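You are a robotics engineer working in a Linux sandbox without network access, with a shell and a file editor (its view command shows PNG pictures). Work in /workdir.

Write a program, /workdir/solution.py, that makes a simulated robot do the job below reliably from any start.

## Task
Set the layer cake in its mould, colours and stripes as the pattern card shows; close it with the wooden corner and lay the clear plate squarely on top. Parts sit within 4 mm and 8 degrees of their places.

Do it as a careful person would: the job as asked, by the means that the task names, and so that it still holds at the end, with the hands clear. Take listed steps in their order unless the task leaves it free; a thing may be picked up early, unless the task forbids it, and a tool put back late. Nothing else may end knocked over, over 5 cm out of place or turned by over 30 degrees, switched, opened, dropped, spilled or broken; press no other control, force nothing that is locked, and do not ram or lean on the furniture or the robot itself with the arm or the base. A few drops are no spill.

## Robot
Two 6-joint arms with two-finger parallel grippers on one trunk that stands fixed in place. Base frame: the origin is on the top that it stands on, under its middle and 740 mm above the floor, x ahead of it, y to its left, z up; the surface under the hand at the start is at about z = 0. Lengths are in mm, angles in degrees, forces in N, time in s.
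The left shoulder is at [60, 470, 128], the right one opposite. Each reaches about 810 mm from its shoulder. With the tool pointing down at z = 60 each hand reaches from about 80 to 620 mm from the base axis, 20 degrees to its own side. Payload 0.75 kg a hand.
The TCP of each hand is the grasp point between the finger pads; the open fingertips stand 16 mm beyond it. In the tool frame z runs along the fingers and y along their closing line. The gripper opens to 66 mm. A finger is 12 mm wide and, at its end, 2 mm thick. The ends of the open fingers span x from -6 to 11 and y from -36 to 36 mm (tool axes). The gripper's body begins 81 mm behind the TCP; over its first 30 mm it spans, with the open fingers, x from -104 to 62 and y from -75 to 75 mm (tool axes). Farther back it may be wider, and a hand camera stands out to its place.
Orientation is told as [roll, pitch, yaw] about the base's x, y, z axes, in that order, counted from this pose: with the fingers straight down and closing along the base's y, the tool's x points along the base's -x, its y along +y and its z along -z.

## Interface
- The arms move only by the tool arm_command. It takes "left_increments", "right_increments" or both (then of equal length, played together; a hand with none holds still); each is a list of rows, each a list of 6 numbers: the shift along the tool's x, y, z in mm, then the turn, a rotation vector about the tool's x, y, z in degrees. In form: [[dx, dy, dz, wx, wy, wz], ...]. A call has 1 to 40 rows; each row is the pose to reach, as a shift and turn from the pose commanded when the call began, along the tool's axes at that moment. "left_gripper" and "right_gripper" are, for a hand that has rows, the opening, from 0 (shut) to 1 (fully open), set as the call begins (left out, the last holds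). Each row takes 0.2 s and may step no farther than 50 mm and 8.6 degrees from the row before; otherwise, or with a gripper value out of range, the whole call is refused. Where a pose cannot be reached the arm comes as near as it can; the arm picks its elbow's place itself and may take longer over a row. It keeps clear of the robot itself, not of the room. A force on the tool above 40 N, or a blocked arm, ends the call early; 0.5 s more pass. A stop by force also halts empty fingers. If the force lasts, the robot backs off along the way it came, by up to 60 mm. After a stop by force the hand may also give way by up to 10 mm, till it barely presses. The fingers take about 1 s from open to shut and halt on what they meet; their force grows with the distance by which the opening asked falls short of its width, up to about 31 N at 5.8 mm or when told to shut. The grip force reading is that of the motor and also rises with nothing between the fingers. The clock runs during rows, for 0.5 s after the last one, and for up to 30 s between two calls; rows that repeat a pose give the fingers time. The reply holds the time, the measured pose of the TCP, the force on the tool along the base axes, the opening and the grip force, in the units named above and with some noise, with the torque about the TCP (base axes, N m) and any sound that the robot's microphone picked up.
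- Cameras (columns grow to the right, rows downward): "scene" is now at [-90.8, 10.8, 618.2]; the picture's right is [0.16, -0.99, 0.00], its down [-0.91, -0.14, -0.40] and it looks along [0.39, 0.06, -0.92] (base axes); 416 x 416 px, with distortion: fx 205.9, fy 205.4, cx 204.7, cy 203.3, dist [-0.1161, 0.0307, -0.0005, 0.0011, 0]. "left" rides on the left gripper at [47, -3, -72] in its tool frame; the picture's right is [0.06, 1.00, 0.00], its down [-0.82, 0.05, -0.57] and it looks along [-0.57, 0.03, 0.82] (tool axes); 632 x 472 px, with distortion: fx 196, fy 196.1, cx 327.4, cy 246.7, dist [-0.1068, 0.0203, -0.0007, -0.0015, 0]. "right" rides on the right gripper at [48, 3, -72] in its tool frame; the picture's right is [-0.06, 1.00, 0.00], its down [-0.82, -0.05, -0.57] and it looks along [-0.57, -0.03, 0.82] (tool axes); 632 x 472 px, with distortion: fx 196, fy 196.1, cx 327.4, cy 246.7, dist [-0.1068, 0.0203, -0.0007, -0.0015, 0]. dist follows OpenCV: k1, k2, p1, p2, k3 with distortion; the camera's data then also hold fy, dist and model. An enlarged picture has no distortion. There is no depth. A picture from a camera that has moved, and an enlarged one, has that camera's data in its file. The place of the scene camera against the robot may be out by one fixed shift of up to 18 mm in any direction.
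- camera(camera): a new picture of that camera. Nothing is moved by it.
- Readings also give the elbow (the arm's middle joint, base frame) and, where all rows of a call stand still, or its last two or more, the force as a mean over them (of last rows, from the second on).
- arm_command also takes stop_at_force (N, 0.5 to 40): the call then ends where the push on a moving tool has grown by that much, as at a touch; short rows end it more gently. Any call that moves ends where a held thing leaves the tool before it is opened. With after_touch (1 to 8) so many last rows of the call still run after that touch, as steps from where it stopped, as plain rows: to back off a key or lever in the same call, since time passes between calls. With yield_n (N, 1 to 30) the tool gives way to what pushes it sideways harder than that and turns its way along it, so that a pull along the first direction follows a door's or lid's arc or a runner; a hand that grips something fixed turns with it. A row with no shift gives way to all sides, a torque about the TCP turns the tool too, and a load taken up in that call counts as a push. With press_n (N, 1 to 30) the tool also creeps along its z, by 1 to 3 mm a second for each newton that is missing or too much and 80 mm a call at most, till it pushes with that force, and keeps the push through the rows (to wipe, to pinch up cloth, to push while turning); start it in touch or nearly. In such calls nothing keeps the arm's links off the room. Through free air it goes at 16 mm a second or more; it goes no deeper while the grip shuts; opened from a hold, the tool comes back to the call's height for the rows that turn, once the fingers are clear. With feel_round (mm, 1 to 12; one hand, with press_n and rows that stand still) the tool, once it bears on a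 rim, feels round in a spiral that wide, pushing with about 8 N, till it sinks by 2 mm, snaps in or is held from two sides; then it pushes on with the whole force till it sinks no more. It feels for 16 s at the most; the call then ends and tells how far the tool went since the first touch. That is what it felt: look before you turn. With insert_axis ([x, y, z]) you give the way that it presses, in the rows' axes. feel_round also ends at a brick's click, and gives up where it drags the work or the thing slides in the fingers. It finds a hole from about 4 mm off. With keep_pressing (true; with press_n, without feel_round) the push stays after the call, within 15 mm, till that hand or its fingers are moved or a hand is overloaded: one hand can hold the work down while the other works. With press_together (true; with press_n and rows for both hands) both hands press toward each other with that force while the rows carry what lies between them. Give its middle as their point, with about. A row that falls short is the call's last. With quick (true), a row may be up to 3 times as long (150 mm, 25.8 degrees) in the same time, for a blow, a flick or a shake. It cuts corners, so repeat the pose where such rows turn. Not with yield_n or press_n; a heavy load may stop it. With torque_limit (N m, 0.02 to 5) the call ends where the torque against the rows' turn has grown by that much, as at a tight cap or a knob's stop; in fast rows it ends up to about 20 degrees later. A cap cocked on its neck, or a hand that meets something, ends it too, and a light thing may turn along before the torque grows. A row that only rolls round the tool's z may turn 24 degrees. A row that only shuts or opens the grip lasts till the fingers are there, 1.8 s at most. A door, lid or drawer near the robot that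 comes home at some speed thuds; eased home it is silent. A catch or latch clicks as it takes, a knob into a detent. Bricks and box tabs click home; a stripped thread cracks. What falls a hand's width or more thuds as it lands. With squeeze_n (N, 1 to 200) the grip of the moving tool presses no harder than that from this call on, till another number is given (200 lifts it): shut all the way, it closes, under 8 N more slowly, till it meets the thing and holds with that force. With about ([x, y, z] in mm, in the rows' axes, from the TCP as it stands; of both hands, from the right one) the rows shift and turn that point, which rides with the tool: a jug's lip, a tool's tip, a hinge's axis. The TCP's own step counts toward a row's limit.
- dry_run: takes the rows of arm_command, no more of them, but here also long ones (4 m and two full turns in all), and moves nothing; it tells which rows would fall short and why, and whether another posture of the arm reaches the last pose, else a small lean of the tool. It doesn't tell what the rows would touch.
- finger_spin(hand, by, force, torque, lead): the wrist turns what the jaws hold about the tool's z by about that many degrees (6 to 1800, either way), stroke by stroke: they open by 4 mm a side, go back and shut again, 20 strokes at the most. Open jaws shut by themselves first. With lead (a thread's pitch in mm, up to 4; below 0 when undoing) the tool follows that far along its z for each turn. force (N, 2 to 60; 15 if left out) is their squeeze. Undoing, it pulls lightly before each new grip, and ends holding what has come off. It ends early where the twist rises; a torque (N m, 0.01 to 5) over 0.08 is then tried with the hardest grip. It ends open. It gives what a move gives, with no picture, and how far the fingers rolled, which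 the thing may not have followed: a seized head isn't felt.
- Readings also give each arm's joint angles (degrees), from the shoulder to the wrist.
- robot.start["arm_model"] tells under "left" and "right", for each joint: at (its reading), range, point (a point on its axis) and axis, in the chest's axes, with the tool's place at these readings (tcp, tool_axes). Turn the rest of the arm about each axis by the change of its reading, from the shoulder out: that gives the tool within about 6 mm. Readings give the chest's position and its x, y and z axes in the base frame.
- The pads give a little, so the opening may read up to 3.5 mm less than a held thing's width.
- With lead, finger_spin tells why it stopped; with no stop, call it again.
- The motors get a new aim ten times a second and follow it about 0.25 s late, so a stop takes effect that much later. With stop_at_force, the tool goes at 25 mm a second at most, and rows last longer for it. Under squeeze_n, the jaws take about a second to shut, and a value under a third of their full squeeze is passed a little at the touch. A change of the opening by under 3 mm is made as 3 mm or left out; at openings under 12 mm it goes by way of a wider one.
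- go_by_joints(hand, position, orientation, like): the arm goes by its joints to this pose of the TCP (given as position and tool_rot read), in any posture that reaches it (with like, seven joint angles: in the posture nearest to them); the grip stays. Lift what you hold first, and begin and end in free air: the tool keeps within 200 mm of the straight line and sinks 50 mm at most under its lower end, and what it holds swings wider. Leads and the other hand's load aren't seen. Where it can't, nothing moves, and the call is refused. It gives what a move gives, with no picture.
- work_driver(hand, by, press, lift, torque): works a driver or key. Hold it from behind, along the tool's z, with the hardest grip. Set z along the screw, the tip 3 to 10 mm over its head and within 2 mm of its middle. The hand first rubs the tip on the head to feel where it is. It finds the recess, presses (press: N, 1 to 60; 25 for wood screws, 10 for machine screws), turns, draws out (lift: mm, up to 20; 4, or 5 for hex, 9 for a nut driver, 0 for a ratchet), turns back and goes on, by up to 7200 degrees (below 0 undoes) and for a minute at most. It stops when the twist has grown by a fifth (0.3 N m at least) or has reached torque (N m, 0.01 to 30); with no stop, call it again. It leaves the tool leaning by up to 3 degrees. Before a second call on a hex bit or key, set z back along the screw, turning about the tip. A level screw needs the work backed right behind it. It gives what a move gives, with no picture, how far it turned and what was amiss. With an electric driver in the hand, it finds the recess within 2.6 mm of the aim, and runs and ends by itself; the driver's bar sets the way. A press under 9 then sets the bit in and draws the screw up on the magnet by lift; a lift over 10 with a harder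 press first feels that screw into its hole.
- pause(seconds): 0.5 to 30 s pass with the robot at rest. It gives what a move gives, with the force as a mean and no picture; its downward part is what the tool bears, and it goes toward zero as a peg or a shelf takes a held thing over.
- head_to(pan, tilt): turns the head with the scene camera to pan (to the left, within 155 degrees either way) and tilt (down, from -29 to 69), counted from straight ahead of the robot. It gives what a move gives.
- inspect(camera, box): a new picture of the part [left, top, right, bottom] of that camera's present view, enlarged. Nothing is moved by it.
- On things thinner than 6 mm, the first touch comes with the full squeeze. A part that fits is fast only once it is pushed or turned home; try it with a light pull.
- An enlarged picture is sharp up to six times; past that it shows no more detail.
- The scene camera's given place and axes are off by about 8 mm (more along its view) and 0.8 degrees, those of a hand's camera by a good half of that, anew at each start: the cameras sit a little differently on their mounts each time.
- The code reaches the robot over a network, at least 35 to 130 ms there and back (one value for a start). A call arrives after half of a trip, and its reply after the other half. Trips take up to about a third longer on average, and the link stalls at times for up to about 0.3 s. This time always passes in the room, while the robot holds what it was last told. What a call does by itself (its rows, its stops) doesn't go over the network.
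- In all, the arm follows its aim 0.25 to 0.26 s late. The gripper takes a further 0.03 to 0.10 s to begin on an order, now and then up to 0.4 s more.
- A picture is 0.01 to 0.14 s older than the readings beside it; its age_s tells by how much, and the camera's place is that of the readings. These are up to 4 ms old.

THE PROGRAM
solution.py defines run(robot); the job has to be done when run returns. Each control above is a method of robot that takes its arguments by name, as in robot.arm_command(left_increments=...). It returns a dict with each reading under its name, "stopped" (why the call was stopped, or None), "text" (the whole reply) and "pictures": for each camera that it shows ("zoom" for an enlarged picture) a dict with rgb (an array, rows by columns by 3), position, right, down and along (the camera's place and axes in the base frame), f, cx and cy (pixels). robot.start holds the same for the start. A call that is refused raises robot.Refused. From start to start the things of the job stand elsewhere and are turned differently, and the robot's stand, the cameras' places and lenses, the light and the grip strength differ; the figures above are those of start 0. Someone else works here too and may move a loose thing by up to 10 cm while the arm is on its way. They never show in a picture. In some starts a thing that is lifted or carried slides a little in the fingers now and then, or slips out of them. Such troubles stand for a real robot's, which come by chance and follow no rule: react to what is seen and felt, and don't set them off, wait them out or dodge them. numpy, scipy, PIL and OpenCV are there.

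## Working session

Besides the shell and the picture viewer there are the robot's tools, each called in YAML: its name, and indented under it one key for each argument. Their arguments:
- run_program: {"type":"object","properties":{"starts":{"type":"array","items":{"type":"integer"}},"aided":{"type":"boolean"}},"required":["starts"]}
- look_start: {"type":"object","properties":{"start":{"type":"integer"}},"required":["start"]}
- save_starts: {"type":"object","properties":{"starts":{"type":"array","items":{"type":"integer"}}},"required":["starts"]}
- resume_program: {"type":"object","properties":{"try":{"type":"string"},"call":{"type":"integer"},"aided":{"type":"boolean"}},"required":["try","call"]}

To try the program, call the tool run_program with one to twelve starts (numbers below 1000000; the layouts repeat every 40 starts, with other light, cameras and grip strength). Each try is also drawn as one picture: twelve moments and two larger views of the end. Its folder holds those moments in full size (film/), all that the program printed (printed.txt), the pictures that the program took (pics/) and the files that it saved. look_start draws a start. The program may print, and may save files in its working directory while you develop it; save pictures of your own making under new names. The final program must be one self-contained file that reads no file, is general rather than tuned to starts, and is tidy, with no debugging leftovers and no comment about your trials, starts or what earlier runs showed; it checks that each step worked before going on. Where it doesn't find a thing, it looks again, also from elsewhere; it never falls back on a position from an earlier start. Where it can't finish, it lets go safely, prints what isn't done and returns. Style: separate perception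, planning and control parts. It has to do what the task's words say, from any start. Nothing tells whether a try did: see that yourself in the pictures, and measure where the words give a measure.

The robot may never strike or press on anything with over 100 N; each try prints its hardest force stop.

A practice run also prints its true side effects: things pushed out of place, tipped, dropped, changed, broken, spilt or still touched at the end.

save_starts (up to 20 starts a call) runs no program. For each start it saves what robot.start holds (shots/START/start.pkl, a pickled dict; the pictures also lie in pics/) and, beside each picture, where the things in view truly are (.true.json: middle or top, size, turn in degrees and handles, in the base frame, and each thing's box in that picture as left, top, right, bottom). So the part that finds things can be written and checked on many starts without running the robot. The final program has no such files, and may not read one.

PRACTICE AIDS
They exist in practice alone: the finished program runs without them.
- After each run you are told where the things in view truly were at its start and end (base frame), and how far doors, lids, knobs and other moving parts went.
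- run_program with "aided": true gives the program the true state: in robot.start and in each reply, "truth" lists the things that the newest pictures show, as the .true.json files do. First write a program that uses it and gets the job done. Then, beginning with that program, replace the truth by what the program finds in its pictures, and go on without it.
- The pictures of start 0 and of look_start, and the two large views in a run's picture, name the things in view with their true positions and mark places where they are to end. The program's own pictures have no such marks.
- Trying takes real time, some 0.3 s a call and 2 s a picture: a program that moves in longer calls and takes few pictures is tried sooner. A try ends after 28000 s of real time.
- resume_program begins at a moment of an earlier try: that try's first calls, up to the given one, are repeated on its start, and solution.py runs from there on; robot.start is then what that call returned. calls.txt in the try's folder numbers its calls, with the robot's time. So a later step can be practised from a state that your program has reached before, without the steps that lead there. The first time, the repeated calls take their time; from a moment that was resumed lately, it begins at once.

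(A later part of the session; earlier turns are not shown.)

```bash
cd /workdir && cat src/55_eyes.py src/60_plan.py
```

```text
# ----------------------------------------------------------------------------------------------
# Perception, part 3: the cameras, and what is known of the table
# ----------------------------------------------------------------------------------------------

class Scene:
    """The things as last seen. The cake holds the blocks in the mould by (row, column)."""

    def __init__(self):
        self.pattern = self.mould = self.corner = self.plate = self.backdrop = None
        self.loose, self.cake = [], {}
        self.closed = self.covered = False
        self.held = set()

    def things(self):
        """All that rests on the table or in the mould."""
        things = [self.mould, self.corner, self.plate, *self.cake.values(), *self.loose]
        return [thing for thing in things if thing and thing not in self.held]

    def missing(self):
        """The names of what the job needs and isn't known."""
        names = [name for name in ("pattern", "mould", "corner", "plate") if not getattr(self, name)]
        known = [thing.colour for thing in [*self.things(), *self.held]]
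        needed = [colour for row in self.pattern or [] for colour, _ in row]
        return names + [colour + " block" for colour in CAKE if known.count(colour) < needed.count(colour)]

    def set_in_mould(self):
        return [self.mould, *self.cake.values(), *([self.corner] if self.closed else [])]

    def move_mould(self, pose):
        motion = pose @ inv(self.mould.pose)
        for body in self.set_in_mould():
            body.pose = motion @ body.pose

    def in_mould(self, body):
        return inv(self.mould.pose) @ body.pose


class HeadEye:
    """The scene camera, which sees the whole table."""

    AIMS = [(0, 62), (-14, 66), (14, 58)]

    def __init__(self, robot):
        self.robot = robot
        self.aim = None
        self.correction = np.eye(4)

    def view(self, attempt=0):
        aim = self.AIMS[attempt % len(self.AIMS)]
        if aim != self.aim:
            self.robot.head_to(pan=aim[0], tilt=aim[1])
            self.aim = aim
        lens = self.robot.start["pictures"]["scene"]
        tiles = []
        for down in (-0.33, 0.19):
            for right in (-0.5, 0.0, 0.5):
                centre = np.array([lens["cx"] + right * lens["f"], lens["cy"] + down * lens["f"]])
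                box = np.clip(np.r_[centre - 0.3 * lens["f"], centre + 0.3 * lens["f"]], 0, lens["rgb"].shape[0])
                tiles.append(self.robot.inspect(camera="scene", box=box.astype(int).tolist())["pictures"]["zoom"])
        picture = stitched(tiles)
        view = View(picture, white_gain(picture["rgb"]))
        view.pose = view.read @ self.correction
        return view

    def survey(self, scene, attempt):
        """Brings the scene up to date with a new view, but for what the hands hold."""
        view = self.view(attempt)
        masks = colour_masks(view)
        scene.pattern = scene.pattern or read_card(masks)
        if scene.mould:
            motion = follow(view, scene.set_in_mould())
            if motion is None:
                raise Trouble("the mould can't be found")
            scene.move_mould(motion @ scene.mould.pose)
        else:
            scene.mould = find_mould(view, masks)
            if not scene.mould:
                raise Trouble("the mould can't be found")
        if not scene.closed and scene.corner not in scene.held:
            scene.corner = find_corner(view, masks, scene.mould)
        if not scene.covered and scene.plate not in scene.held:
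            scene.plate = find_knob(view, masks)
        if scene.loose:
            fit(view, dict.fromkeys(scene.loose, (3, 3, 0, 0, 0, 3)), others=trays_under(scene.loose), reaches=(5, 3, 2.5))
            scene.loose = [block for block in scene.loose if block.match > 0.45]
        scene.loose += find_blocks(view, scene)
        if scene.missing():
            raise Trouble(f"the {', '.join(scene.missing())} can't be found")
        if scene.backdrop is None:
            self.calibrate(view, scene)
            scene.backdrop = find_backdrop(view, masks)

    def calibrate(self, view, scene):
        """Finds the camera's height and slant from the known sizes and levels of the things."""
        fit(view, dict.fromkeys(scene.things(), (15, 15, 0, 0, 0, 3)), (0, 0, 12, 0.8, 0.8, 0),
            trays_under(scene.loose), reaches=(5, 4, 3, 2.5))
        self.correction = inv(view.read) @ view.pose


class HandEye:
    """The camera on a hand. What it sees tells where that hand truly is."""

    NEAR, WIDE = [167, 78, 487, 318], [47, 0, 607, 420]

    def __init__(self, robot, arm):
        self.robot, self.arm = robot, arm
        self.gain = white_gain(robot.start["pictures"][arm.side]["rgb"])

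    def view(self, wide=False):
        arm = self.arm
        view = View(self.robot.inspect(camera=arm.side, box=self.WIDE if wide else self.NEAR)["pictures"]["zoom"], self.gain)
        arm.read = view.read @ inv(arm.mount)
        view.pose = arm.tool @ arm.mount
        view.carry(fingers_body(arm.tip, arm.gap + 0.5))
        if arm.held:
            arm.held.pose = arm.tip @ arm.hold
            view.held = as_gripped(arm.held, arm.hold, arm.gap)
            view.carry(view.held)
        return view

    def find_fingers(self):
        """Measures where the empty fingers lie in the camera's view; tells whether it could."""
        view = self.view()
        view.riders.clear()
        guesses = [fingers_body(self.arm.tool @ shift(x, y, 17), self.arm.gap) for x in (-3, 3, 9) for y in (-6, 0, 6)]
        for guess in guesses:
            fit(view, {guess: (5, 5, 5, 0.5, 0.5, 0.5)}, reaches=(12, 8, 5, 3, 2.5))
        best = max(guesses, key=lambda guess: guess.match * guess.seen)
        if best.match > 0.7:
            self.arm.fingers = inv(self.arm.tool) @ best.pose
        return best.match > 0.7

    def locate(self, view, anchors, play, others=()):
        """Finds the hand's pose against the anchors, then against all things in play, which it refines.

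        It tells whether the anchors were where they can be; if not, nothing changes.
        """
        arm = self.arm
        before = {thing: thing.pose for thing in [view, *play]}
        rest = [*others, *(body for body in play if body not in anchors)]
        tries = [(6, (0,), (8, 5), 8)]
        if not arm.drift.is_fresh(arm.joints):
            tries += [(28, (-6, -3, 0, 3, 6), (18, 14, 10, 7, 5), 40), (60, (-6, -3, 0, 3, 6), (24, 18, 14, 10, 7, 5), 70)]
        for span, yaws, reaches, limit in tries:
            view.pose = inv(search(view, anchors, span, yaws, rest, cells=int(2 + span / 2.4))[1]) @ view.pose
            fit(view, dict.fromkeys(anchors, 0.0), (6, 6, 6, 2, 2, 2), rest, reaches)
            fit(view, play, (6, 6, 6, 2, 2, 2), others, (6, 4, 2.5, 2.5))
            tool = view.pose @ inv(arm.mount)
            if share_met(anchors) > 0.6 and norm((tool - arm.tool)[:3, 3]) < limit:
                to_tool = lever(tool[:3, 3] - view.pose[:3, 3])
                arm.drift.learn(arm.joints, step_between(arm.read, tool), to_tool @ view.doubt @ to_tool.T)
                return True
            for thing, pose in before.items():
                thing.pose = pose
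        return False

    def locate_block(self, view, scene, block):
        """Finds the hand's pose among the things round a loose block, and that block's own pose."""
        play = {other: (1, 1, 0, 0, 0, 4) for other in scene.loose if norm(other.place - block.place) < 140}
        if norm(scene.mould.place - block.place) < 150:
            play.update(dict.fromkeys(scene.set_in_mould(), 0.0))
        ground = trays_under(scene.loose)
        if not self.locate(view, list(play), play, ground):
            return False
        if block.match < 0.7:
            others = [other for other in play if other is not block]
            votes = votes_from(view, cake_masks(view)[block.colour], others + view.carried())
            guess = stamp_block(view, votes, block.colour, (*block.middle[:2], block.level), 12)[1]
            if guess:
                fit(view, {guess: (3, 3, 3, 3, 3, 6)}, others=others + ground, reaches=(12, 8, 5, 3, 2.5))
                if guess.match > max(0.6, block.match):
                    block.pose, block.match = guess.pose, guess.match
        return block.match > 0.6

    def locate_part(self, view, part):
        return self.locate(view, [part], {part: 0.0})

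    def locate_mould(self, view, scene, fresh=None):
        """fresh is a thing in the mould that has just been set there and is less well known."""
        play = {body: (0.4, 0.4, 0, 0, 0, 0.7) for body in scene.set_in_mould()}
        play[scene.mould] = 0.0
        if fresh:
            play[fresh] = (2, 2, 1, 3, 3, 3)
        return self.locate(view, [body for body in play if body is not fresh], play)

    def check_hold(self, view, others):
        """Measures how the held thing lies in the fingers; tells whether it was found there."""
        arm, held = self.arm, view.held
        del view.riders[held]
        tip = view.pose @ inv(arm.mount) @ arm.fingers
        best = None
        for sink, swing in ((0, 0), (3, 0), (0, 12), (0, -12), (6, 0), (3, 24), (3, -24)):
            held.pose = tip @ shift(z=sink) @ turn(y=swing) @ arm.hold
            fit(view, {held: (2, 2, 2, 4, 4, 4)}, others=others, reaches=(10, 7, 4, 2.5, 2.5))
            if held.seen >= 25 and (best is None or held.match > best[0]):
                best = held.match, held.pose
            if best and best[0] > 0.8:
                break
        found = best is not None and best[0] > 0.6
        if found:
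            arm.hold = inv(tip) @ best[1]
        held.pose = tip @ arm.hold
        view.carry(held)
        return found


# ----------------------------------------------------------------------------------------------
# Planning: which block goes where, in which hand and held how
# ----------------------------------------------------------------------------------------------

GRIP_DEPTH = 11.0       # how far the fingertips reach down a block
CARRY_HEIGHT = 86.0     # of the underside of what is carried
LEAN = 12.0             # a block is set down leaning from its neighbour, to leave room for a finger
SEAM = 0.45             # the gap aimed at between two blocks
CAKE_SQUEEZE = 3.5      # N, half of what dents cake
CORNER_DEPTH = 7.0      # a shallow grip, as the inner finger has to stay above the cake
CORNER_TIP = 6.0        # so the corner is tipped till its holes reach the pins
KNOB_DEPTH = 18.0
HAND_SHAPE = box_corners((-104, -75, -127), (75, 75, -97))

Setting = namedtuple("Setting", "heading lean pitch cost")
Transfer = namedtuple("Transfer", "arm block grasp gap setting cost")


def cell_place(cell):
    """Where a cell's middle is in the mould, with the cake set close from the fixed corner."""
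    return WALL_INSIDE - 0.3 - BLOCK / 2 - np.array(cell) * (BLOCK + SEAM)


def grasp_on(turned, pitch):
    """The fingertips' pose on a block: turned about the upright, pitched about their closing line."""
    return turn(z=turned) @ shift(z=BLOCK_HEIGHT - GRIP_DEPTH) @ turn(y=pitch) @ DOWN


def leaning(setting):
    """Tips a block in the mould over its foot's edge, away from the neighbour on the fingers' line."""
    if setting.heading % 180:
        return shift(x=-BLOCK / 2) @ turn(y=-setting.lean) @ shift(x=BLOCK / 2)
    return shift(y=-BLOCK / 2) @ turn(x=setting.lean) @ shift(y=BLOCK / 2)


def settings_for(cell):
    """The ways to hold a block as it is set in a cell, the plainest first."""
    settings = []
    for heading in (0, 90, 180, 270):
        along, across = cell if heading % 180 else cell[::-1]
        for lean in ([LEAN] if along else [0.0, LEAN]):
            if (along, across) == (3, 0):
                continue    # it would lean on a pin
            for pitch in (0, 8, -8, 14, -14, 20, -20, 26):
                cost = lean / 3 + (pitch / 10) ** 2 + {0: 0.0, 90: 0.3, 180: 2.0, 270: 0.3}[heading]
                settings.append(Setting(heading, lean, pitch, cost))
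    return sorted(settings, key=lambda setting: setting.cost)


def raised(pose, height):
    return shift(z=height) @ pose


def strain(arm, scene, tip, rise):
    """What it costs to have the fingertips there and rise above; infinite where they can't be."""
    hand = apply(tip, HAND_SHAPE)
    local = apply(inv(tip), [(-0.2 * z, 0, z) for z in range(0, 300, 20)])
    to_mast = np.linalg.norm(local - np.clip(local, HAND_SHAPE[0], HAND_SHAPE[-1]), axis=1).min()
    behind = np.abs(scene.backdrop[:, 1] - hand[:, 1:2]) < 60
    to_cards = np.where(behind, scene.backdrop[:, 0] + 0.53 * hand[:, 2:] - hand[:, :1], np.inf).min()
    wrist = apply(raised(tip, rise), (0, 0, -arm.chain.wrist_length - 16))
    if to_mast < 45 or to_cards < -15 or norm(wrist - arm.chain.points[1]) > arm.chain.length + 10:
        return np.inf
    postures = [arm.posture(pose) for pose in (raised(tip, rise), tip)]
    if any(joints is None or arm.chain.room(joints) < 7 or joints[2] < 22 for joints in postures):
        return np.inf
    return max(0.0, 50 - postures[0][2]) / 4 + max(0.0, 25 - to_cards) / 3


def finger_points(gap):
    """Points all over the ends of the open fingers, in the fingertips' frame."""
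    return [(x, side * (gap / 2 + thick), -back) for back in (0, 4, 8, 12, 17, 24, 32, 42) for side in (-1, 1)
            for x in np.linspace(-5 - 0.367 * back, 5 + 0.2 * back, 4) for thick in (0, 1.65 + 0.435 * back)]


def opening_for(scene, block, tip):
    """The widest opening that lets the fingers round a block, and what it costs."""
    near = [thing for thing in scene.things() if thing is not block and thing.distance([tip[:3, 3]]) < 70]
    for slack, cost in ((18, 0.0), (12, 0.5), (8, 2.0), (5, 5.0)):
        points = apply(tip, finger_points(BLOCK + slack))
        if all(thing.distance(points) > 1 + slack / 6 for thing in near):
            return BLOCK + slack, cost
    return None, np.inf


def route(start, goal):
    """The poses by which a hand gets from start to goal in front of the mast and the shoulders."""
    rear, front = sorted([start, goal], key=lambda pose: pose[0, 3])
    if rear[0, 3] > 125 or abs(start[1, 3] - goal[1, 3]) < 80:
        return [goal]
    return [shift(x=front[0, 3] - rear[0, 3]) @ rear, goal]


def best_transfer(arms, scene, cell, block, known):
    """The least costly way to bring a block to a cell. known keeps the strains worked out so far."""
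    def cached(function, key, *arguments):
        if key not in known:
            known[key] = function(*arguments)
        return known[key]

    best = Transfer(None, block, None, None, None, np.inf)
    stripes = 90 if scene.pattern[cell[0]][cell[1]][1] else 0
    foot = scene.mould.pose @ shift(*cell_place(cell), FLOOR)
    for setting in settings_for(cell):
        for arm, half in product(arms, (0, 180)):
            if setting.cost >= best.cost:
                return best
            turned = (setting.heading - stripes + half) % 360
            grasp = grasp_on(turned, setting.pitch)
            gap, cost = cached(opening_for, (block, turned, setting.pitch), scene, block, block.pose @ grasp)
            cost += setting.cost + cached(strain, (arm, block, turned, setting.pitch), arm, scene, block.pose @ grasp,
                                          CARRY_HEIGHT - block.place[2])
            if cost < best.cost:
                tip = foot @ leaning(setting) @ grasp_on(setting.heading, setting.pitch)
                cost += cached(strain, (arm, cell, setting), arm, scene, tip, CARRY_HEIGHT - FLOOR)
                cost += abs(wrap(yaw_of(block.pose) + turned)) / 180
            if cost < best.cost:
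                best = Transfer(arm, block, grasp, gap, setting, cost)
    return best


def plan_transfer(arms, scene, cell):
    """Chooses the block for a cell so that the other cells of its colour can still be served."""
    colour = scene.pattern[cell[0]][cell[1]][0]
    cells = [other for other in CELLS if other not in scene.cake and scene.pattern[other[0]][other[1]][0] == colour]
    blocks = [block for block in scene.loose if block.colour == colour and lean_of(block.pose) < 20]
    known = {}
    transfers = [[best_transfer(arms, scene, other, block, known) for block in blocks] for other in cells]
    costs = np.array([[min(transfer.cost, 1000) for transfer in row] for row in transfers]).reshape(len(cells), -1)
    costs[cells.index(cell)] *= 1.01
    for row, column in zip(*linear_sum_assignment(costs)):
        if cells[row] == cell and transfers[row][column].arm:
            return transfers[row][column]
    raise Trouble(f"no {colour} block can be brought to row {cell[0] + 1}, place {cell[1] + 1}")


def resting_place(scene, cell):
    """Where a block's middle is to stand in the mould: in its cell, and clear of its neighbours."""
    place = cell_place(cell)
    for axis in (0, 1):
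        neighbour = scene.cake.get((cell[0] - 1, cell[1]) if axis == 0 else (cell[0], cell[1] - 1))
        if neighbour:
            face = apply(inv(scene.mould.pose), neighbour.corners())[:, axis].min()
            place[axis] = min(place[axis], face - BLOCK / 2 - SEAM / 2)
    return place


def corner_grasps():
    """The fingertips' poses on either leg of the wooden corner, level with its centre of mass."""
    return [shift(*place, LEG_HEIGHT - CORNER_DEPTH) @ turn(z=heading + half) @ DOWN
            for place, heading in (((21, -LEG_WIDTH / 2), 0), ((-LEG_WIDTH / 2, 21), 90)) for half in (0, 180)]


def corner_over_pins(height, aside=0.0):
    """The corner's pose in the mould, tipped toward its holes, with these at that height over the floor."""
    holes = np.full(2, (HOLE_ALONG - LEG_WIDTH / 2) / 2)
    tipped = turn(*np.array([-1, 1, 0]) * CORNER_TIP / np.sqrt(2))
    return CORNER_SEAT @ shift(*holes - aside, height) @ tipped @ shift(*-holes)


def plan_part(arms, scene, part, grasps, goal):
    """The arm and the grasp with which a part is best brought to its goal in the mould."""
    def cost(arm, grasp):
        ends = [part.pose @ grasp, scene.mould.pose @ goal @ grasp]
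        return sum(strain(arm, scene, tip, 70) + abs(yaw_of(tip @ DOWN)) / 90 for tip in ends)

    arm, grasp = min(product(arms, grasps), key=lambda choice: cost(*choice))
    if cost(arm, grasp) == np.inf:
        raise Trouble("a part lies where no hand can take it")
    return arm, grasp
```

```bash
cd /workdir && cat src/70_arm.py src/80_job.py
```

```text
# ----------------------------------------------------------------------------------------------
# Control, part 1: moving a soft arm exactly
# ----------------------------------------------------------------------------------------------

class Drift:
    """The step from where a tool is read to where it truly is, learnt from its camera's pictures."""

    def __init__(self, chain):
        self.chain = chain
        self.state = np.zeros(self.causes(chain.rest).shape[1])
        self.spread = np.eye(len(self.state))
        self.latest, self.remainder = np.full(6, 1000.0), np.zeros(6)

    def causes(self, joints):
        """The steps that bent joints, a shifted map and a shifted camera would each make."""
        pose, jacobian = self.chain.forward(joints)
        place = pose[:3, 3] - (250, 0, 50)
        return np.hstack([jacobian * (1.3, 1.3, 1.3, 2.5, 2.5, 2.5), jacobian * (joints - self.chain.rest) * 0.007,
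                          lever(place) * (7, 7, 2, 0.2, 0.2, 1), np.eye(6, 2) * place[:2] * 0.012,
                          np.kron(np.eye(2), pose[:3, :3]) * (3, 3, 3, 0.5, 0.5, 0.5)])

    def at(self, joints):
        nearness = np.exp(-(norm(joints - self.latest) / 45) ** 4)
        return self.causes(joints) @ self.state + nearness * self.remainder

    def is_fresh(self, joints):
        """Whether the latest picture was taken near this posture."""
        return norm(joints - self.latest) < 25

    def forget_latest(self):
        self.latest = np.full(6, 1000.0)

    def learn(self, joints, step, doubt):
        causes = self.causes(joints)
        noise = 4 * doubt + np.diag([2.0, 2.0, 2.0, 0.5, 0.5, 0.5]) ** 2
        weight = np.linalg.inv(causes @ self.spread @ causes.T + noise)
        surprise = step - causes @ self.state
        gain = self.spread @ causes.T @ weight / max(1.0, surprise @ weight @ surprise / 30)
        self.state += gain @ surprise
        self.spread -= gain @ causes @ self.spread
        self.latest, self.remainder = joints, step - causes @ self.state


class Friction:
    """How far each joint comes to rest from its command: it sags, and it trails in either way."""

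    def __init__(self):
        self.learnt = np.zeros((2, 6))

    def lag(self, way, radius):
        """way tells for each joint how it moves, from -1 through 0 (it is to stay) to 1."""
        out = (radius - 400) / 100
        sag = np.array([0.0, 0.84 + 0.265 * out, 0.53 + 0.035 * out, 0.0, -0.05, 0.0])
        trail = np.array([0.14, 0.65 + 0.165 * out, 0.34 - 0.035 * out, 0.16, 0.18, 0.135])
        return sag - way * trail + (self.learnt[0] * (1 - way) + self.learnt[1] * (1 + way)) / 2

    def learn(self, way, miss):
        self.learnt += 0.15 * np.clip(miss, -0.3, 0.3) * np.array([way == -1, way == 1])


class Arm:
    """One arm. Goals are true poses of the point between its fingertips, with the tool's axes."""

    def __init__(self, robot, side):
        self.robot, self.side = robot, side
        self.chain = Chain(robot.start["arm_model"][side], robot.start["chest position"])
        self.drift, self.friction = Drift(self.chain), Friction()
        self.mount = inv(self.chain.tool) @ camera_pose(robot.start["pictures"][side])
        self.fingers = shift(z=16)
        self.aim = self.held = self.hold = self.source = None
        self.note(robot.start)

    def note(self, reply):
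        self.read = shift(*reply[self.side + "_position"])
        self.read[:3, :3] = Rotation.from_euler("xyz", reply[self.side + "_tool_rot"], degrees=True).as_matrix()
        self.read = self.read @ DOWN
        self.all_joints = list(reply[self.side + "_joint angles"])
        rounded = np.array(self.all_joints)[self.chain.turning]
        exact = self.chain.solve(self.read, rounded)
        self.joints = rounded if exact is None else exact
        self.gap = reply[self.side + "_finger_gap"]

    @property
    def tool(self):
        return nudged(self.read, self.drift.at(self.joints))

    @property
    def tip(self):
        return self.tool @ self.fingers

    def held_level(self):
        self.held.pose = self.tip @ self.hold
        return self.held.level

    def posture(self, goal, seed=None):
        """The joint angles, as read, that put the fingertips at the goal, or None."""
        tool = goal @ inv(self.fingers)
        joints = self.chain.solve(nudged(tool, -self.drift.at(self.joints)), seed)
        for _ in range(2):
            if joints is not None:
                joints = self.chain.solve(nudged(tool, -self.drift.at(joints)), joints)
        return joints

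    def anchor(self):
        """Makes the commanded pose a known one, at which the arm stays where it is."""
        self.aim = self.chain.forward(self.joints - self.friction.lag(np.zeros(6), self.chain.radius(self.read)))[0]
        angles = Rotation.from_matrix((self.aim @ DOWN)[:3, :3]).as_euler("xyz", degrees=True)
        self.note(self.robot.go_by_joints(hand=self.side, position=self.aim[:3, 3].tolist(),
                                          orientation=angles.tolist(), like=self.all_joints))

    def rows(self, aims):
        steps = [step_between(np.eye(4), inv(self.aim) @ aim) for aim in aims]
        return {self.side + "_increments": [step.tolist() for step in steps]}

    def play(self, aims, gap=None, squeeze=None):
        options = {} if gap is None else {self.side + "_gripper": float(np.clip(gap / OPENING, 0, 1))}
        if squeeze:
            options["squeeze_n"] = squeeze
        reply = self.robot.arm_command(**self.rows(aims), **options)
        self.aim = aims[-1]
        self.note(reply)
        short = [key for key in reply if key.startswith(self.side + " hand")]
        if reply["stopped"] or short:
            self.aim = None
            raise Trouble(f"the {self.side} arm was stopped: {reply['stopped'] or short[0]}")

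    def course(self, goals, speed):
        """The joint angles, row by row, for straight and softly begun moves through the goals."""
        course = [self.joints]
        for goal in goals:
            first, last = course[-1], self.posture(goal, course[-1])
            if last is None or self.chain.room(last) < 1:
                raise Trouble(f"the {self.side} arm can't reach {goal[:3, 3].round()}")
            ends = np.array([(self.chain.forward(joints)[0] @ self.fingers)[:3, 3] for joints in (first, last)])
            spin = np.abs(last - first).max() + abs(last[0] - first[0])
            count = int(np.ceil(max(norm(ends[1] - ends[0]) / (0.2 * speed), spin / 4.5, 2)))
            for part in np.arange(1, count) / count:
                part = part * part * (3 - 2 * part)
                between = first + part * (last - first)
                pose = self.chain.forward(between)[0]
                pose[:3, 3] = ends[0] + part * (ends[1] - ends[0])
                joints = self.chain.solve(pose @ inv(self.fingers), between)
                course.append(between if joints is None else joints)
            course.append(last)
        return course

    def move(self, *goals, speed=110.0, gap=None):
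        if self.aim is None:
            self.anchor()
        course = self.course(goals, speed)
        way, aims = np.zeros(6), []
        for before, joints in zip(course, course[1:]):
            way = np.clip(way + (joints - before) / (0.025, 0.025, 0.04, 0.08, 0.08, 0.2), -1, 1)
            lag = self.friction.lag(way, self.chain.radius(self.chain.forward(joints)[0]))
            aims.append(self.chain.forward(joints - lag)[0])
        while aims:
            count = next((k for k, aim in enumerate(aims[:40]) if norm(step_between(self.aim, aim)[3:]) > 150), 40)
            self.play(aims[:count], gap)
            aims = aims[count:]
        self.friction.learn(way, self.joints - course[-1])

    def settle(self, goal, within=0.4, beyond=0.0, tries=6):
        """Goes to the goal till the point so far beyond the fingertips is within that of its place."""
        for _ in range(tries):
            self.move(goal, speed=40.0)
            if norm((self.tip - goal)[:3] @ (0, 0, beyond, 1)) <= within:
                return

    def grip(self, gap, squeeze=None, rows=1):
        if self.aim is None:
            self.anchor()
        self.play([self.aim] * rows, gap, squeeze)


# ----------------------------------------------------------------------------------------------
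# Control, part 2: the steps of the job
# ----------------------------------------------------------------------------------------------

class Job:
    def __init__(self, robot):
        self.arms = [Arm(robot, side) for side in ("left", "right")]
        self.eyes = {arm: HandEye(robot, arm) for arm in self.arms}
        self.head = HeadEye(robot)
        self.scene = Scene()

    def travel(self, arm, goal, speed=160.0, gap=None):
        """Takes a hand straight up, till it and its load are above all things, and over to the goal."""
        lowest = arm.held_level() if arm.held else arm.tip[2, 3] - 15
        start = raised(arm.tip, max(0.0, CARRY_HEIGHT - lowest))
        if lowest < CARRY_HEIGHT - 8:
            arm.move(start, speed=70)
        arm.move(*route(start, goal), speed=speed, gap=gap)

    def park(self, arm):
        """Takes a hand to its side, out of the other hand's way and of the scene camera's view."""
        goal = shift(230, 470 if arm.side == "left" else -470, 190) @ DOWN
        if norm(arm.tip[:3, 3] - goal[:3, 3]) > 40:
            self.travel(arm, goal)

    def make_room(self, arm):
        for other in self.arms:
            if other is not arm:
                self.park(other)

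    def prepare(self):
        for arm in self.arms:
            self.park(arm)
            for gap in (60, 45, 30):
                arm.grip(gap)
                if self.eyes[arm].find_fingers():
                    break
            else:
                raise Trouble(f"the {arm.side} fingers can't be made out")

    def survey(self):
        """Clears the view and finds all things anew, from other angles too if need be."""
        for arm in self.arms:
            self.secure(arm)
            self.park(arm)
            arm.drift.forget_latest()
            eye = self.eyes[arm]
            if arm.held and not eye.check_hold(eye.view(wide=not arm.held.colour), []):
                arm.held = None
        self.scene.held = {arm.held for arm in self.arms if arm.held}
        for attempt in range(len(self.head.AIMS)):
            try:
                return self.head.survey(self.scene, attempt)
            except Trouble as trouble:
                latest = trouble
        raise latest

    def look_at_block(self, arm, block):
        eye = self.eyes[arm]
        if not eye.locate_block(eye.view(), self.scene, block):
            raise Trouble(f"the {block.colour} block isn't where it was")

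    def look_at_part(self, arm, part):
        eye = self.eyes[arm]
        if not eye.locate_part(eye.view(wide=True), part):
            raise Trouble("a part isn't where it was")

    def look_at_mould(self, arm, fresh=None, wide=False):
        eye = self.eyes[arm]
        view = eye.view(wide)
        if not eye.locate_mould(view, self.scene, fresh):
            raise Trouble("the mould isn't where it was")
        if arm.held and not eye.check_hold(view, self.scene.set_in_mould()):
            raise Trouble("what was carried isn't in the fingers")

    def take(self, arm, thing, width):
        arm.held, arm.hold, arm.source = thing, inv(arm.tip) @ thing.pose, thing.pose
        arm.grip(0, squeeze=CAKE_SQUEEZE if thing.colour else 30.0, rows=3)
        if not width - 7 < arm.gap < width + 2:
            raise Trouble("the fingers shut on nothing, or on something else")

    def secure(self, arm):
        """After a mishap: lets go of a thing that has hardly been lifted, or else grips it anew."""
        if arm.held:
            level = arm.held_level()
            if norm(arm.held.place - arm.source[:3, 3]) < 12:
                arm.held = None
                arm.grip(arm.gap + 12, rows=2)
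            else:
                arm.grip(0, rows=2)
                if arm.gap < 8:
                    arm.held = None

    def pick_block(self, arm, block, grasp, gap):
        planned = block.pose
        self.make_room(arm)
        self.travel(arm, raised(block.pose @ grasp, CARRY_HEIGHT - block.level), gap=gap)
        for height, speed in ((GRIP_DEPTH + 12, 110), (4, 50), (None, None)):
            self.look_at_block(arm, block)
            change = step_between(planned, block.pose)
            if norm(change[:3]) > 6 or norm(change[3:]) > 15:
                raise Trouble(f"the {block.colour} block lies otherwise than planned for")
            if height:
                arm.move(raised(block.pose @ grasp, height), speed=speed)
        arm.settle(block.pose @ grasp, within=1.0)
        self.scene.loose.remove(block)
        self.take(arm, block, BLOCK)

    def set_block(self, transfer, cell):
        arm, block, setting, scene = transfer.arm, transfer.block, transfer.setting, self.scene
        turned = setting.heading - 90 * round(yaw_of(transfer.grasp @ DOWN) / 90)

        def tip_for(height, aside=0.0):
            foot = shift(*resting_place(scene, cell) - aside, FLOOR + height) @ leaning(setting) @ turn(z=turned)
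            return scene.mould.pose @ foot @ inv(arm.hold)

        self.travel(arm, tip_for(CARRY_HEIGHT - FLOOR, 4), speed=110)
        self.look_at_mould(arm)
        arm.move(tip_for(BLOCK_HEIGHT + 6, 4), speed=50)
        self.look_at_mould(arm)
        arm.move(tip_for(BLOCK_HEIGHT + 4, 4), tip_for(5, 3.5), speed=50)
        self.look_at_mould(arm)
        arm.move(tip_for(2.5, 1.5), speed=40)
        self.look_at_mould(arm)
        for _ in range(10):
            arm.move(tip_for(1.3), speed=40)
            miss = apply(inv(scene.mould.pose) @ arm.tip @ arm.hold, (0, 0, 0)) - apply(
                inv(scene.mould.pose) @ tip_for(1.3) @ arm.hold, (0, 0, 0))
            if np.abs(miss[:2]).max() < 0.35 and abs(miss[2]) < 1.0:
                break
        self.look_at_mould(arm)
        arm.grip(BLOCK + 4.5, rows=2)
        arm.held = None
        block.pose = scene.mould.pose @ flat(*resting_place(scene, cell), FLOOR, turned)
        scene.cake[cell] = block
        arm.move(raised(arm.tip, 18), speed=25)
        arm.move(raised(arm.tip, 30), gap=OPENING)
        self.look_at_mould(arm, fresh=block)
        measured = scene.in_mould(block)
        block.pose = scene.mould.pose @ flat(*measured[:2, 3], FLOOR, yaw_of(measured))
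        arm.move(raised(arm.tip, 10))

    def lay_cake(self):
        for cell in CELLS:
            if cell not in self.scene.cake:
                self.lay_block(cell)

    def lay_block(self, cell):
        transfer = plan_transfer(self.arms, self.scene, cell)
        self.pick_block(transfer.arm, transfer.block, transfer.grasp, transfer.gap)
        self.set_block(transfer, cell)

    def pick_part(self, arm, part, grasp, depth, width):
        self.make_room(arm)
        self.travel(arm, raised(part.pose @ grasp, 90), gap=width + 26)
        for height in (depth + 15, 4):
            self.look_at_part(arm, part)
            arm.move(raised(part.pose @ grasp, height), speed=70)
        self.look_at_part(arm, part)
        arm.settle(part.pose @ grasp, within=0.7)
        self.take(arm, part, width)

    def close_mould(self):
        scene = self.scene
        corner = scene.corner
        arm, grasp = plan_part(self.arms, scene, corner, corner_grasps(), corner_over_pins(PIN_TOP - FLOOR))
        self.pick_part(arm, corner, grasp, CORNER_DEPTH, LEG_WIDTH)

        def tip_for(height, aside=0.0):
            return scene.mould.pose @ corner_over_pins(height, aside) @ inv(arm.hold)

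        self.travel(arm, tip_for(CARRY_HEIGHT - FLOOR, 20), speed=90)
        for height, aside in ((34, 8), (PIN_TOP - FLOOR + 3, 3)):
            self.look_at_mould(arm, wide=True)
            arm.move(tip_for(height, aside), speed=40)
        for _ in range(2):
            self.look_at_mould(arm, wide=True)
            arm.settle(tip_for(PIN_TOP - FLOOR + 2), within=0.5)
        self.look_at_mould(arm, wide=True)
        lowest = FLOOR + BLOCK_HEIGHT + 1.5
        arm.move(raised(tip_for(0), lowest - tip_for(0)[2, 3]), speed=10)
        self.look_at_mould(arm, wide=True)
        arm.grip(LEG_WIDTH + 8, rows=3)
        arm.held = None
        corner.pose, scene.closed = scene.mould.pose @ CORNER_SEAT, True
        arm.move(raised(arm.tip, 25), speed=30)
        arm.move(raised(arm.tip, 30), gap=OPENING)
        self.look_at_mould(arm, fresh=corner, wide=True)

    def cover_cake(self):
        scene = self.scene
        plate = scene.plate
        grasps = [shift(z=KNOB_TOP - KNOB_DEPTH) @ turn(z=heading) @ DOWN for heading in (0, 90, 180, 270)]
        seat = shift(z=FLOOR + BLOCK_HEIGHT)
        arm, grasp = plan_part(self.arms, scene, plate, grasps, seat)
        self.pick_part(arm, plate, grasp, KNOB_DEPTH, 2 * KNOB_RADIUS)

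        def tip_for(height):
            return scene.mould.pose @ raised(seat, height) @ inv(arm.hold)

        self.eyes[arm].view(wide=True)
        arm.move(raised(arm.tip, 25), speed=60)
        self.eyes[arm].view(wide=True)
        arm.move(raised(arm.tip, 70), speed=60)
        self.eyes[arm].view(wide=True)
        self.travel(arm, tip_for(25), speed=90)
        for height in (8, 3):
            self.look_at_mould(arm, wide=True)
            arm.move(tip_for(height), speed=40)
        self.look_at_mould(arm, wide=True)
        arm.settle(tip_for(0.7), within=0.7)
        arm.grip(2 * KNOB_RADIUS + 14, rows=3)
        arm.held, scene.covered = None, True
        arm.move(raised(arm.tip, 30), speed=30)
        arm.move(raised(arm.tip, 30), gap=OPENING)
        self.look_at_mould(arm, wide=True)
        self.park(arm)
        self.head.view()

    def work(self):
        self.lay_cake()
        if not self.scene.closed:
            self.close_mould()
        if not self.scene.covered:
            self.cover_cake()


def run(robot):
    job = Job(robot)
    try:
        job.prepare()
        for _ in range(8):
            job.survey()
            if job.scene.held:
                raise Trouble("something is held")
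            try:
                return job.work()
            except Trouble as trouble:
                print(f"Looking again, as {trouble}.")
    except Trouble as trouble:
        print(f"Not done: {trouble}.")
```

```bash
cd /workdir && cat dev/debug.py dev/lib.py dev/mont.py dev/ed.py dev/build.sh dev/t10.py; ls runs; df -h /workdir | tail -1
```

```text
# ---- development hooks ----
import pickle, os, time, traceback
np.set_printoptions(suppress=True, precision=2, linewidth=250)
_L = open('log.txt', 'w'); _N = [0]; _CLOCK = [0.0]; _KEYS = set()
def log(*a): print(f'{_CLOCK[0]:6.1f}', *a, file=_L); _L.flush()
def _overlay(view, bodies, others=()):
    im = np.clip(view.rgb[..., ::-1], 0, 255).astype(np.uint8)
    try:
        m = Marks(view, bodies, others)
        f, n, c = m.measure(view, 2.5); p = m.locate(view)[1]; e = abs(((f - p) * n).sum(1))
        for u, a, b in zip(p, e, c):
            cv2.circle(im, tuple(int(round(v)) for v in u), 1, (255, 0, 255) if b <= .1 else (0, 255, 0) if a < .6 else (0, 255, 255) if a < 1.2 else (0, 0, 255), -1)
    except Exception: pass
    return im
def _state(bodies): return [(getattr(b, 'colour', None), len(b.solids), len(b.edges), b.pose.copy()) for b in bodies]
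_note = Arm.note
def note(self, reply):
    _CLOCK[0] = reply['clock']; _note(self, reply); self.force = reply[self.side + '_force']; self.gf = reply[self.side + '_grasp_force']
    for k in reply:
        if not k.startswith(('left_', 'right_', 'left joints', 'right joints', 'chest', 'head', 'pictures', 'text', 'clock', 'stopped', 'arm_model')): log('KEY', k, reply[k])
    if reply['stopped']: log('STOPPED', reply['stopped'], 'call', _CALLS[0], 'gap', self.gap, self.gf, 'tip', self.tip[:3, 3])
Arm.note = note
_view = HandEye.view
def view(self, *a, **k):
    v = _view(self, *a, **k); _N[0] += 1; v.n = _N[0]; os.makedirs('looks', exist_ok=True)
    if self.arm.held and not self.arm.held.colour or a or k: pickle.dump(dict(rgb=np.clip(v.rgb, 0, 255).astype(np.uint8), f=v.f, centre=v.centre, pose=v.pose.copy(), bodies=_state(_JOB[0].scene.things()), riders=_state(v.carried()), gap=self.arm.gap), open(f'looks/{v.n:03d}w.pkl', 'wb'))
    pass; v.believed = v.pose.copy(); return v
HandEye.view = view
_locate = HandEye.locate
def locate(self, view, anchors, play, *a, **k):
    t = time.process_time(); tip = self.arm.tip
    dump = dict(rgb=np.clip(view.rgb, 0, 255).astype(np.uint8), f=view.f, centre=view.centre, pose=view.pose.copy(), bodies=_state(play), anchors=[b in anchors for b in play], riders=_state(view.carried()), gap=self.arm.gap)
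    ok = _locate(self, view, anchors, play, *a, **k)
    os.makedirs('looks', exist_ok=True); dump['after'] = (view.pose.copy(), _state(play)); pickle.dump(dump, open(f'looks/{view.n:03d}.pkl', 'wb'))
    cv2.imwrite(f'looks/{view.n:03d}.jpg', _overlay(view, list(play), a[0] if a else ()))
    n = sum(b.seen for b in anchors)
    log(f' look {view.n} {self.arm.side[0]} ok={int(ok)} m={sum(b.seen * b.match for b in anchors) / max(n, 1):.2f}/{n:.0f} tip', self.arm.tip[:3, 3].round(1), 'corr', step_between(tip, self.arm.tip), f't={time.process_time() - t:.1f}')
    return ok
HandEye.locate = locate
_hold = HandEye.check_hold
def check_hold(self, view, others, *a, **k):
    h = self.arm.hold; ok = _hold(self, view, others, *a, **k); held = view.held
    r = dict(view.riders); del view.riders[held]; cv2.imwrite(f'looks/{view.n:03d}h.jpg', _overlay(view, [held], others)); view.riders = r
    log(f'   hold ok={int(ok)} m={held.match:.2f}/{held.seen:.0f} change', step_between(h, self.arm.hold), 'gap', self.arm.gap, self.arm.gf)
    return ok
HandEye.check_hold = check_hold
_plan = plan_transfer
def plan_transfer(arms, scene, cell, *a):
    t = time.process_time(); r = _plan(arms, scene, cell, *a)
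    log('PLAN', cell, r.arm.side, r.block.colour, r.block.place.round(), 'pickyaw', round(yaw_of(r.block.pose @ r.grasp @ DOWN)), tuple(r.setting)[:3], r.gap, round(r.cost, 1), f't={time.process_time() - t:.1f}')
    return r
_grip = Arm.grip
def grip(self, gap, *a, **k):
    job = _JOB[0]
    if self.held and gap > self.gap and job.scene.mould:
        p = inv(job.scene.mould.pose) @ self.tip @ self.hold; log('  release at', p[:3, 3], 'lean', round(lean_of(p), 1), 'yaw', round(wrap(yaw_of(p), 90), 1))
    _grip(self, gap, *a, **k); log('  grip', gap, '->', self.gap, self.gf)
Arm.grip = grip
def _cake(job):
    for r in range(4):
        o = []
        for c in range(4):
            if (r, c) in job.scene.cake:
                p = job.scene.in_mould(job.scene.cake[r, c]); d = p[:2, 3] - cell_place((r, c)); o.append(f'({d[0]:5.1f},{d[1]:5.1f},{wrap(yaw_of(p), 90):5.1f})')
        if o: log('   cake', *o)
_lm = HandEye.locate_mould
def locate_mould(self, view, scene, fresh=None):
    ok = _lm(self, view, scene, fresh)
    if fresh:
        p = scene.in_mould(fresh); log('  SET', p[:3, 3], 'lean', round(lean_of(p), 1), 'yaw', round(wrap(yaw_of(p), 90), 1), f'm={fresh.match:.2f}/{fresh.seen:.0f}')
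    return ok
HandEye.locate_mould = locate_mould
_JOB = [None]; _init = Job.__init__
_CALLS = [0]
class _Robot:
    def __init__(self, robot):
        self._r = robot; self.Refused = robot.Refused; self.start = robot.start
        if RESUME: self.start = pickle.load(open(RESUME.rsplit('/', 1)[0] + '/start.pkl', 'rb'))
        pickle.dump(dict(self.start), open('start.pkl', 'wb'))
    def __getattr__(self, name):
        def call(**k):
            r = getattr(self._r, name)(**k); _CALLS[0] += 1; _CLOCK[0] = r.get('clock', _CLOCK[0]); return r
        return call
class _Loader(pickle.Unpickler):
    def persistent_load(self, p): return self.robot if p == 'robot' else None if p == 'paint' else globals()[p[6:]]
def _save(job, tag):
    log('STATE', tag, _CALLS[0])
    try:
        with open(f'state_{_CALLS[0]}.pkl', 'wb') as f: _Saver2(f).dump((job.__dict__, _CALLS[0]))
    except Exception: log(traceback.format_exc())
def _blank(name): return object.__new__(globals()[name])
class _Saver2(pickle.Pickler):
    def persistent_id(self, o):
        if isinstance(o, _Robot): return 'robot'
        if o is _blank: return 'class _blank'
        if callable(o) and getattr(o, '__name__', '') == 'paint': return 'paint'
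    def reducer_override(self, o):
        n = type(o).__name__
        if globals().get(n) is type(o) and hasattr(o, '__dict__') and type(o).__module__ == Job.__module__: return _blank, (n,), o.__dict__
        return NotImplemented
RESUME = None
def init(self, robot):
    _JOB[0] = self; robot = _Robot(robot); _init(self, robot)
    if RESUME:
        l = _Loader(open(RESUME, 'rb')); l.robot = robot; d, _CALLS[0] = l.load(); self.__dict__.update(d)
        for b in [*self.scene.loose, *self.scene.cake.values()]: b.solids, b.edges = (lambda n: (n.solids, n.edges))(block_body(b.pose, b.colour))
        self.prepare = lambda: None
        def once(): del self.survey
        self.survey = once
for _name in ('lay_block', 'close_mould', 'cover_cake'):
    def _wrap(f, tag):
        def g(self, *a, **k): _save(self, (tag, *a)); return f(self, *a, **k)
        return g
    setattr(Job, _name, _wrap(getattr(Job, _name), _name))
Job.__init__ = init
_hv = HeadEye.view
def hview(self, *a):
    v = _hv(self, *a); _N[0] += 1; os.makedirs('looks', exist_ok=True); self_n = _N[0]; _HV[:] = [v, self_n]
    pickle.dump(dict(rgb=np.clip(v.rgb, 0, 255).astype(np.uint8), f=v.f, centre=v.centre, pose=v.pose.copy(), read=v.read), open(f'looks/{self_n:03d}head.pkl', 'wb'))
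    with open(f'looks/{self_n:03d}scene.pkl', 'wb') as f: _Saver2(f).dump(_JOB[0].scene)
    return v
HeadEye.view = hview; _HV = []
_hs = HeadEye.survey
def hsurvey(self, scene, attempt):
    t = time.process_time(); old = list(scene.loose)
    try: _hs(self, scene, attempt)
    finally:
        v, n = _HV; cv2.imwrite(f'looks/{n:03d}head.jpg', _overlay(v, scene.things(), trays_under(scene.loose)))
        log('SURVEY', n, attempt, 'mould', scene.mould and (scene.mould.place.round(1), round(yaw_of(scene.mould.pose), 1)), 'loose', len(scene.loose), 'min match', round(min([b.match for b in scene.loose] or [1]), 2), f't={time.process_time() - t:.1f}',
            [(b.colour, b.middle.round(), round(lean_of(b.pose)), round(b.match, 2)) for b in scene.loose if old and b not in old or lean_of(b.pose) > 10])
HeadEye.survey = hsurvey
_tinit = Trouble.__init__
def tinit(self, *a): log('TROUBLE', *a); _tinit(self, *a)
Trouble.__init__ = tinit
_run = run
def run(robot):
    try: _run(robot)
    finally:
        job = _JOB[0]
        if job.scene.mould: _cake(job)
        for a in job.arms: log(a.side, 'fingers', a.fingers[:3, 3], 'learnt', a.friction.learnt.ravel())
import glob, json, pickle, sys, os
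for _f in sorted(glob.glob('/workdir/src/*.py')):
    exec(compile(open(_f).read(),_f,'exec'))
np.set_printoptions(suppress=True,linewidth=200,precision=2)
sys.path.insert(0,'/workdir/dev')
from mont import mont
def loadpic(f):
    f=f.replace('.png',''); d=json.load(open(f+'.json')); d['rgb']=cv2.imread(f+'.png')[...,::-1].copy(); return d
def overlay(view,bodies,others=(),k=1):
    im=np.clip(view.rgb[...,::-1],0,255).astype(np.uint8); im=cv2.resize(im,None,fx=k,fy=k,interpolation=cv2.INTER_CUBIC) if k!=1 else im.copy()
    m=Marks(view,bodies,others)
    if len(m.owner)==0: return im
    f,n,c=m.measure(view,2.5); p=m.locate(view)[1]; e=abs(((f-p)*n).sum(1))
    for u,a,b in zip(p,e,c):
        cv2.circle(im,tuple(int(round(v)) for v in (u+.5)*k-.5),1,(255,0,255) if b<=.1 else (0,255,0) if a<.6 else (0,255,255) if a<1.2 else (0,0,255),-1)
    return im
def plot(panels,out,cols,w=310,h=260):
    ims=[]
    for title,series in panels:
        im=np.full((h,w,3),255,np.uint8); series=[np.asarray(s,float) for s in series]
        ys=np.concatenate([s if s.ndim==1 else s[:,1] for s in series]); lo,hi=ys.min(),ys.max()+1e-9
        xs=np.concatenate([np.arange(len(s)) if s.ndim==1 else s[:,0] for s in series]); xl,xh=xs.min(),xs.max()+1e-9
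        for s,c in zip(series,[(200,80,0),(0,0,220),(0,150,0),(0,140,220),(150,0,150),(0,0,0)]*3):
            x,y=(np.arange(len(s)),s) if s.ndim==1 else s.T
            p=np.c_[10+(x-xl)/(xh-xl)*(w-20),h-15-(y-lo)/(hi-lo)*(h-40)].astype(np.int32)
            if s.ndim==1: cv2.polylines(im,[p],False,c,1,cv2.LINE_AA)
            for u in p: cv2.circle(im,tuple(u.tolist()),2,c,-1)
        cv2.putText(im,f'{title} y[{lo:.2f},{hi:.2f}] x[{xl:.1f},{xh:.1f}]',(4,14),0,.42,(0,0,0),1,cv2.LINE_AA); cv2.rectangle(im,(0,0),(w-1,h-1),(150,150,150))
        ims.append(im)
    mont(ims,out,cols,1)
def undist(p,k=1):
    K=np.array([[p['f'],0,p['cx']],[0,p['fy'],p['cy']],[0,0,1]]); K2=K.copy(); K2[1,1]=p['f']; K2[:2]*=k
    h,w=p['rgb'].shape[:2]; m=cv2.initUndistortRectifyMap(K,np.array(p['dist']),None,K2,(w*k,h*k),cv2.CV_32FC1)
    return dict(p,rgb=cv2.remap(p['rgb'],*m,cv2.INTER_CUBIC),f=K2[0,0],cx=K2[0,2],cy=K2[1,2])
def mkbody(st,gap=27):
    colour,ns,ne,pose=st[:4]
    if colour: return block_body(pose.copy(),colour)
    if ns==4 and ne==8: return fingers_body(pose.copy(),gap+.5)
    if ne in (72,84): return plate_body(pose.copy())
    if ne in (18,58): return corner_body(pose.copy())
    return mould_body(pose.copy())
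def load_look(path,after=True):
    d=pickle.load(open(path,'rb')); P=d['pose']
    v=View(dict(rgb=d['rgb'],f=d['f'],cx=d['centre'][0],cy=d['centre'][1],position=P[:3,3],right=P[:3,0],down=P[:3,1],along=P[:3,2]))
    R=[mkbody(s,d['gap']) for s in d['riders']]
    for r in R: v.carry(r)
    if after: v.pose=d['after'][0].copy(); v.carried()
    B=[mkbody(s) for s in (d['after'][1] if after else d['bodies'])]
    return v,B,R,d

def _blank(name): return object.__new__(globals()[name])
class _Loader(pickle.Unpickler):
    def persistent_load(self, p): return None if p in ('robot','paint') else globals()[p[6:]]
def repaint(scene):
    for b in [*scene.loose,*scene.cake.values(),*[h for h in scene.held if h.colour]]:
        n=block_body(b.pose,b.colour); b.solids,b.edges=n.solids,n.edges
    return scene
def load_head(path):
    d=pickle.load(open(path+'head.pkl','rb')); P=d['pose']
    v=View(dict(rgb=d['rgb'],f=d['f'],cx=d['centre'][0],cy=d['centre'][1],position=P[:3,3],right=P[:3,0],down=P[:3,1],along=P[:3,2])); v.read=d['read']
    return v,repaint(_Loader(open(path+'scene.pkl','rb')).load())

def load_w(path):
    d=pickle.load(open('/workdir/runs/'+path+'w.pkl','rb')); d['after']=None
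    P=d['pose']; v=View(dict(rgb=d['rgb'],f=d['f'],cx=d['centre'][0],cy=d['centre'][1],position=P[:3,3],right=P[:3,0],down=P[:3,1],along=P[:3,2]))
    R=[mkbody(s,d['gap']) for s in d['riders']]
    B=[mkbody(s) for s in d['bodies']]
    if len(R)>1: B=[b for b in B if len(b.edges)!=len(R[1].edges) or b.colour]
    v.carry(R[0])
    return v,B,R,d
def shown(v,bodies):
    px=np.mgrid[:v.size[1]:2,:v.size[0]:2][::-1].reshape(2,-1).T
    c=render(v,bodies,px)[1].reshape(len(range(0,v.size[1],2)),-1,3)
    return cv2.resize(c[...,::-1].astype(np.uint8),tuple(v.size))
import sys, cv2, numpy as np
def mont(files, out, cols=3, scale=1.0):
    ims=[cv2.imread(f) if isinstance(f,str) else f for f in files]
    ims=[cv2.resize(i,None,fx=scale,fy=scale,interpolation=cv2.INTER_CUBIC if scale>1 else cv2.INTER_AREA) for i in ims]
    h=max(i.shape[0] for i in ims); w=max(i.shape[1] for i in ims)
    rows=(len(ims)+cols-1)//cols
    M=np.zeros((rows*h,cols*w,3),np.uint8)
    for k,i in enumerate(ims):
        M[(k//cols)*h:(k//cols)*h+i.shape[0],(k%cols)*w:(k%cols)*w+i.shape[1]]=i
    cv2.imwrite(out,M)
if __name__=='__main__':
    mont(sys.argv[4:],sys.argv[1],int(sys.argv[2]),float(sys.argv[3]))
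def sub(f,a,b):
    s=open(f).read(); assert a in s,(f,a); open(f,'w').write(s.replace(a,b))
def between(f,a,b,new):
    s=open(f).read(); i=s.index(a); j=s.index(b,i) if b else len(s); open(f,'w').write(s[:i]+new+s[j:])
cd /workdir; cat src/*.py dev/debug.py "$@" > solution.py; python -m pyflakes solution.py 2>/dev/null | head; python -c "compile(open('solution.py').read(),'s','exec')"
from lib import *
import lib,time
ims=[]
for n in (162,163,164,165,166,167,168):
    v,B,R,d=load_w(f'019_start10/looks/{n}')
    pl=R[1] if len(R)>1 else [b for b in B if len(b.edges)==72][0]; oth=[b for b in B if b is not pl]
    if n<165: fit(v,{pl:0.0},(6,6,6,1,1,1),oth)
    if n==168: fit(v,dict.fromkeys(oth,0.0),(2,2,2,1,1,1),[pl])
    t=time.time(); r=plate_turn(v,pl,oth); print(n,np.round(r,2),lib.DBG,round(time.time()-t,2))
    if n==168:
        pl.pose=pl.pose@turn(z=20); print('turned',np.round(plate_turn(v,pl,oth),2),lib.DBG)
ims.append(cv2.addWeighted(shown(v,B+R),.5,v.rgb[...,::-1].astype(np.uint8),.5,0))
for s in (6,7,8,9,10,11):
    p=pickle.load(open(f'/workdir/dev/pano{s}.pkl','rb')); v=View(p,white_gain(p['rgb'])); pl=find_knob(v,colour_masks(v))
    print(s,pl.place,np.round(plate_turn(v,pl,[]),2),lib.DBG)
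for run,ns in (('019_start8',(151,152,153,154,155)),('019_start10',(155,156,157,158,159,160))):
    hold=None
    for n in ns:
        v,B,R,d=load_w(f'{run}/looks/{n}'); c=R[1]
        if hold is None: hold=hold0=inv(R[0].pose)@c.pose
        c.pose=R[0].pose@hold; v.carry(c)
        G=[b for b in B if len(b.edges)!=72]; fit(v,dict.fromkeys(G,0.0),(2,2,2,1,1,1)); m=share_met(G); v.carried(); del v.riders[c]
        fit(v,{c:(1.5,1.5,1.5,2,2,2)},others=B,reaches=(6,4,2.5,2.5)); hold=inv(R[0].pose)@c.pose
        print(run,n,'mould',round(m,2),'corner',round(c.match,2),round(c.seen),step_between(hold0,hold))
        if n==ns[-2]: ims.append(overlay(v,[c]+G))
mont(ims,'/workdir/view/a.png',2,1)
002_start1
004_start1
005_start2
006_start2
007_start2
007_start4
008_start3
008_start5
009_start3
010_start10
010_start11
010_start6
010_start7
010_start8
010_start9
011_start6
011_start9
012_start7
012_start9
013_start8
013_start9
014_start8
014_start9
015_start10
015_start8
016_start10
016_start8
017_start10
018_start10
019_start10
019_start8
/dev/vda        252G  2.9G   79G   4% /
```

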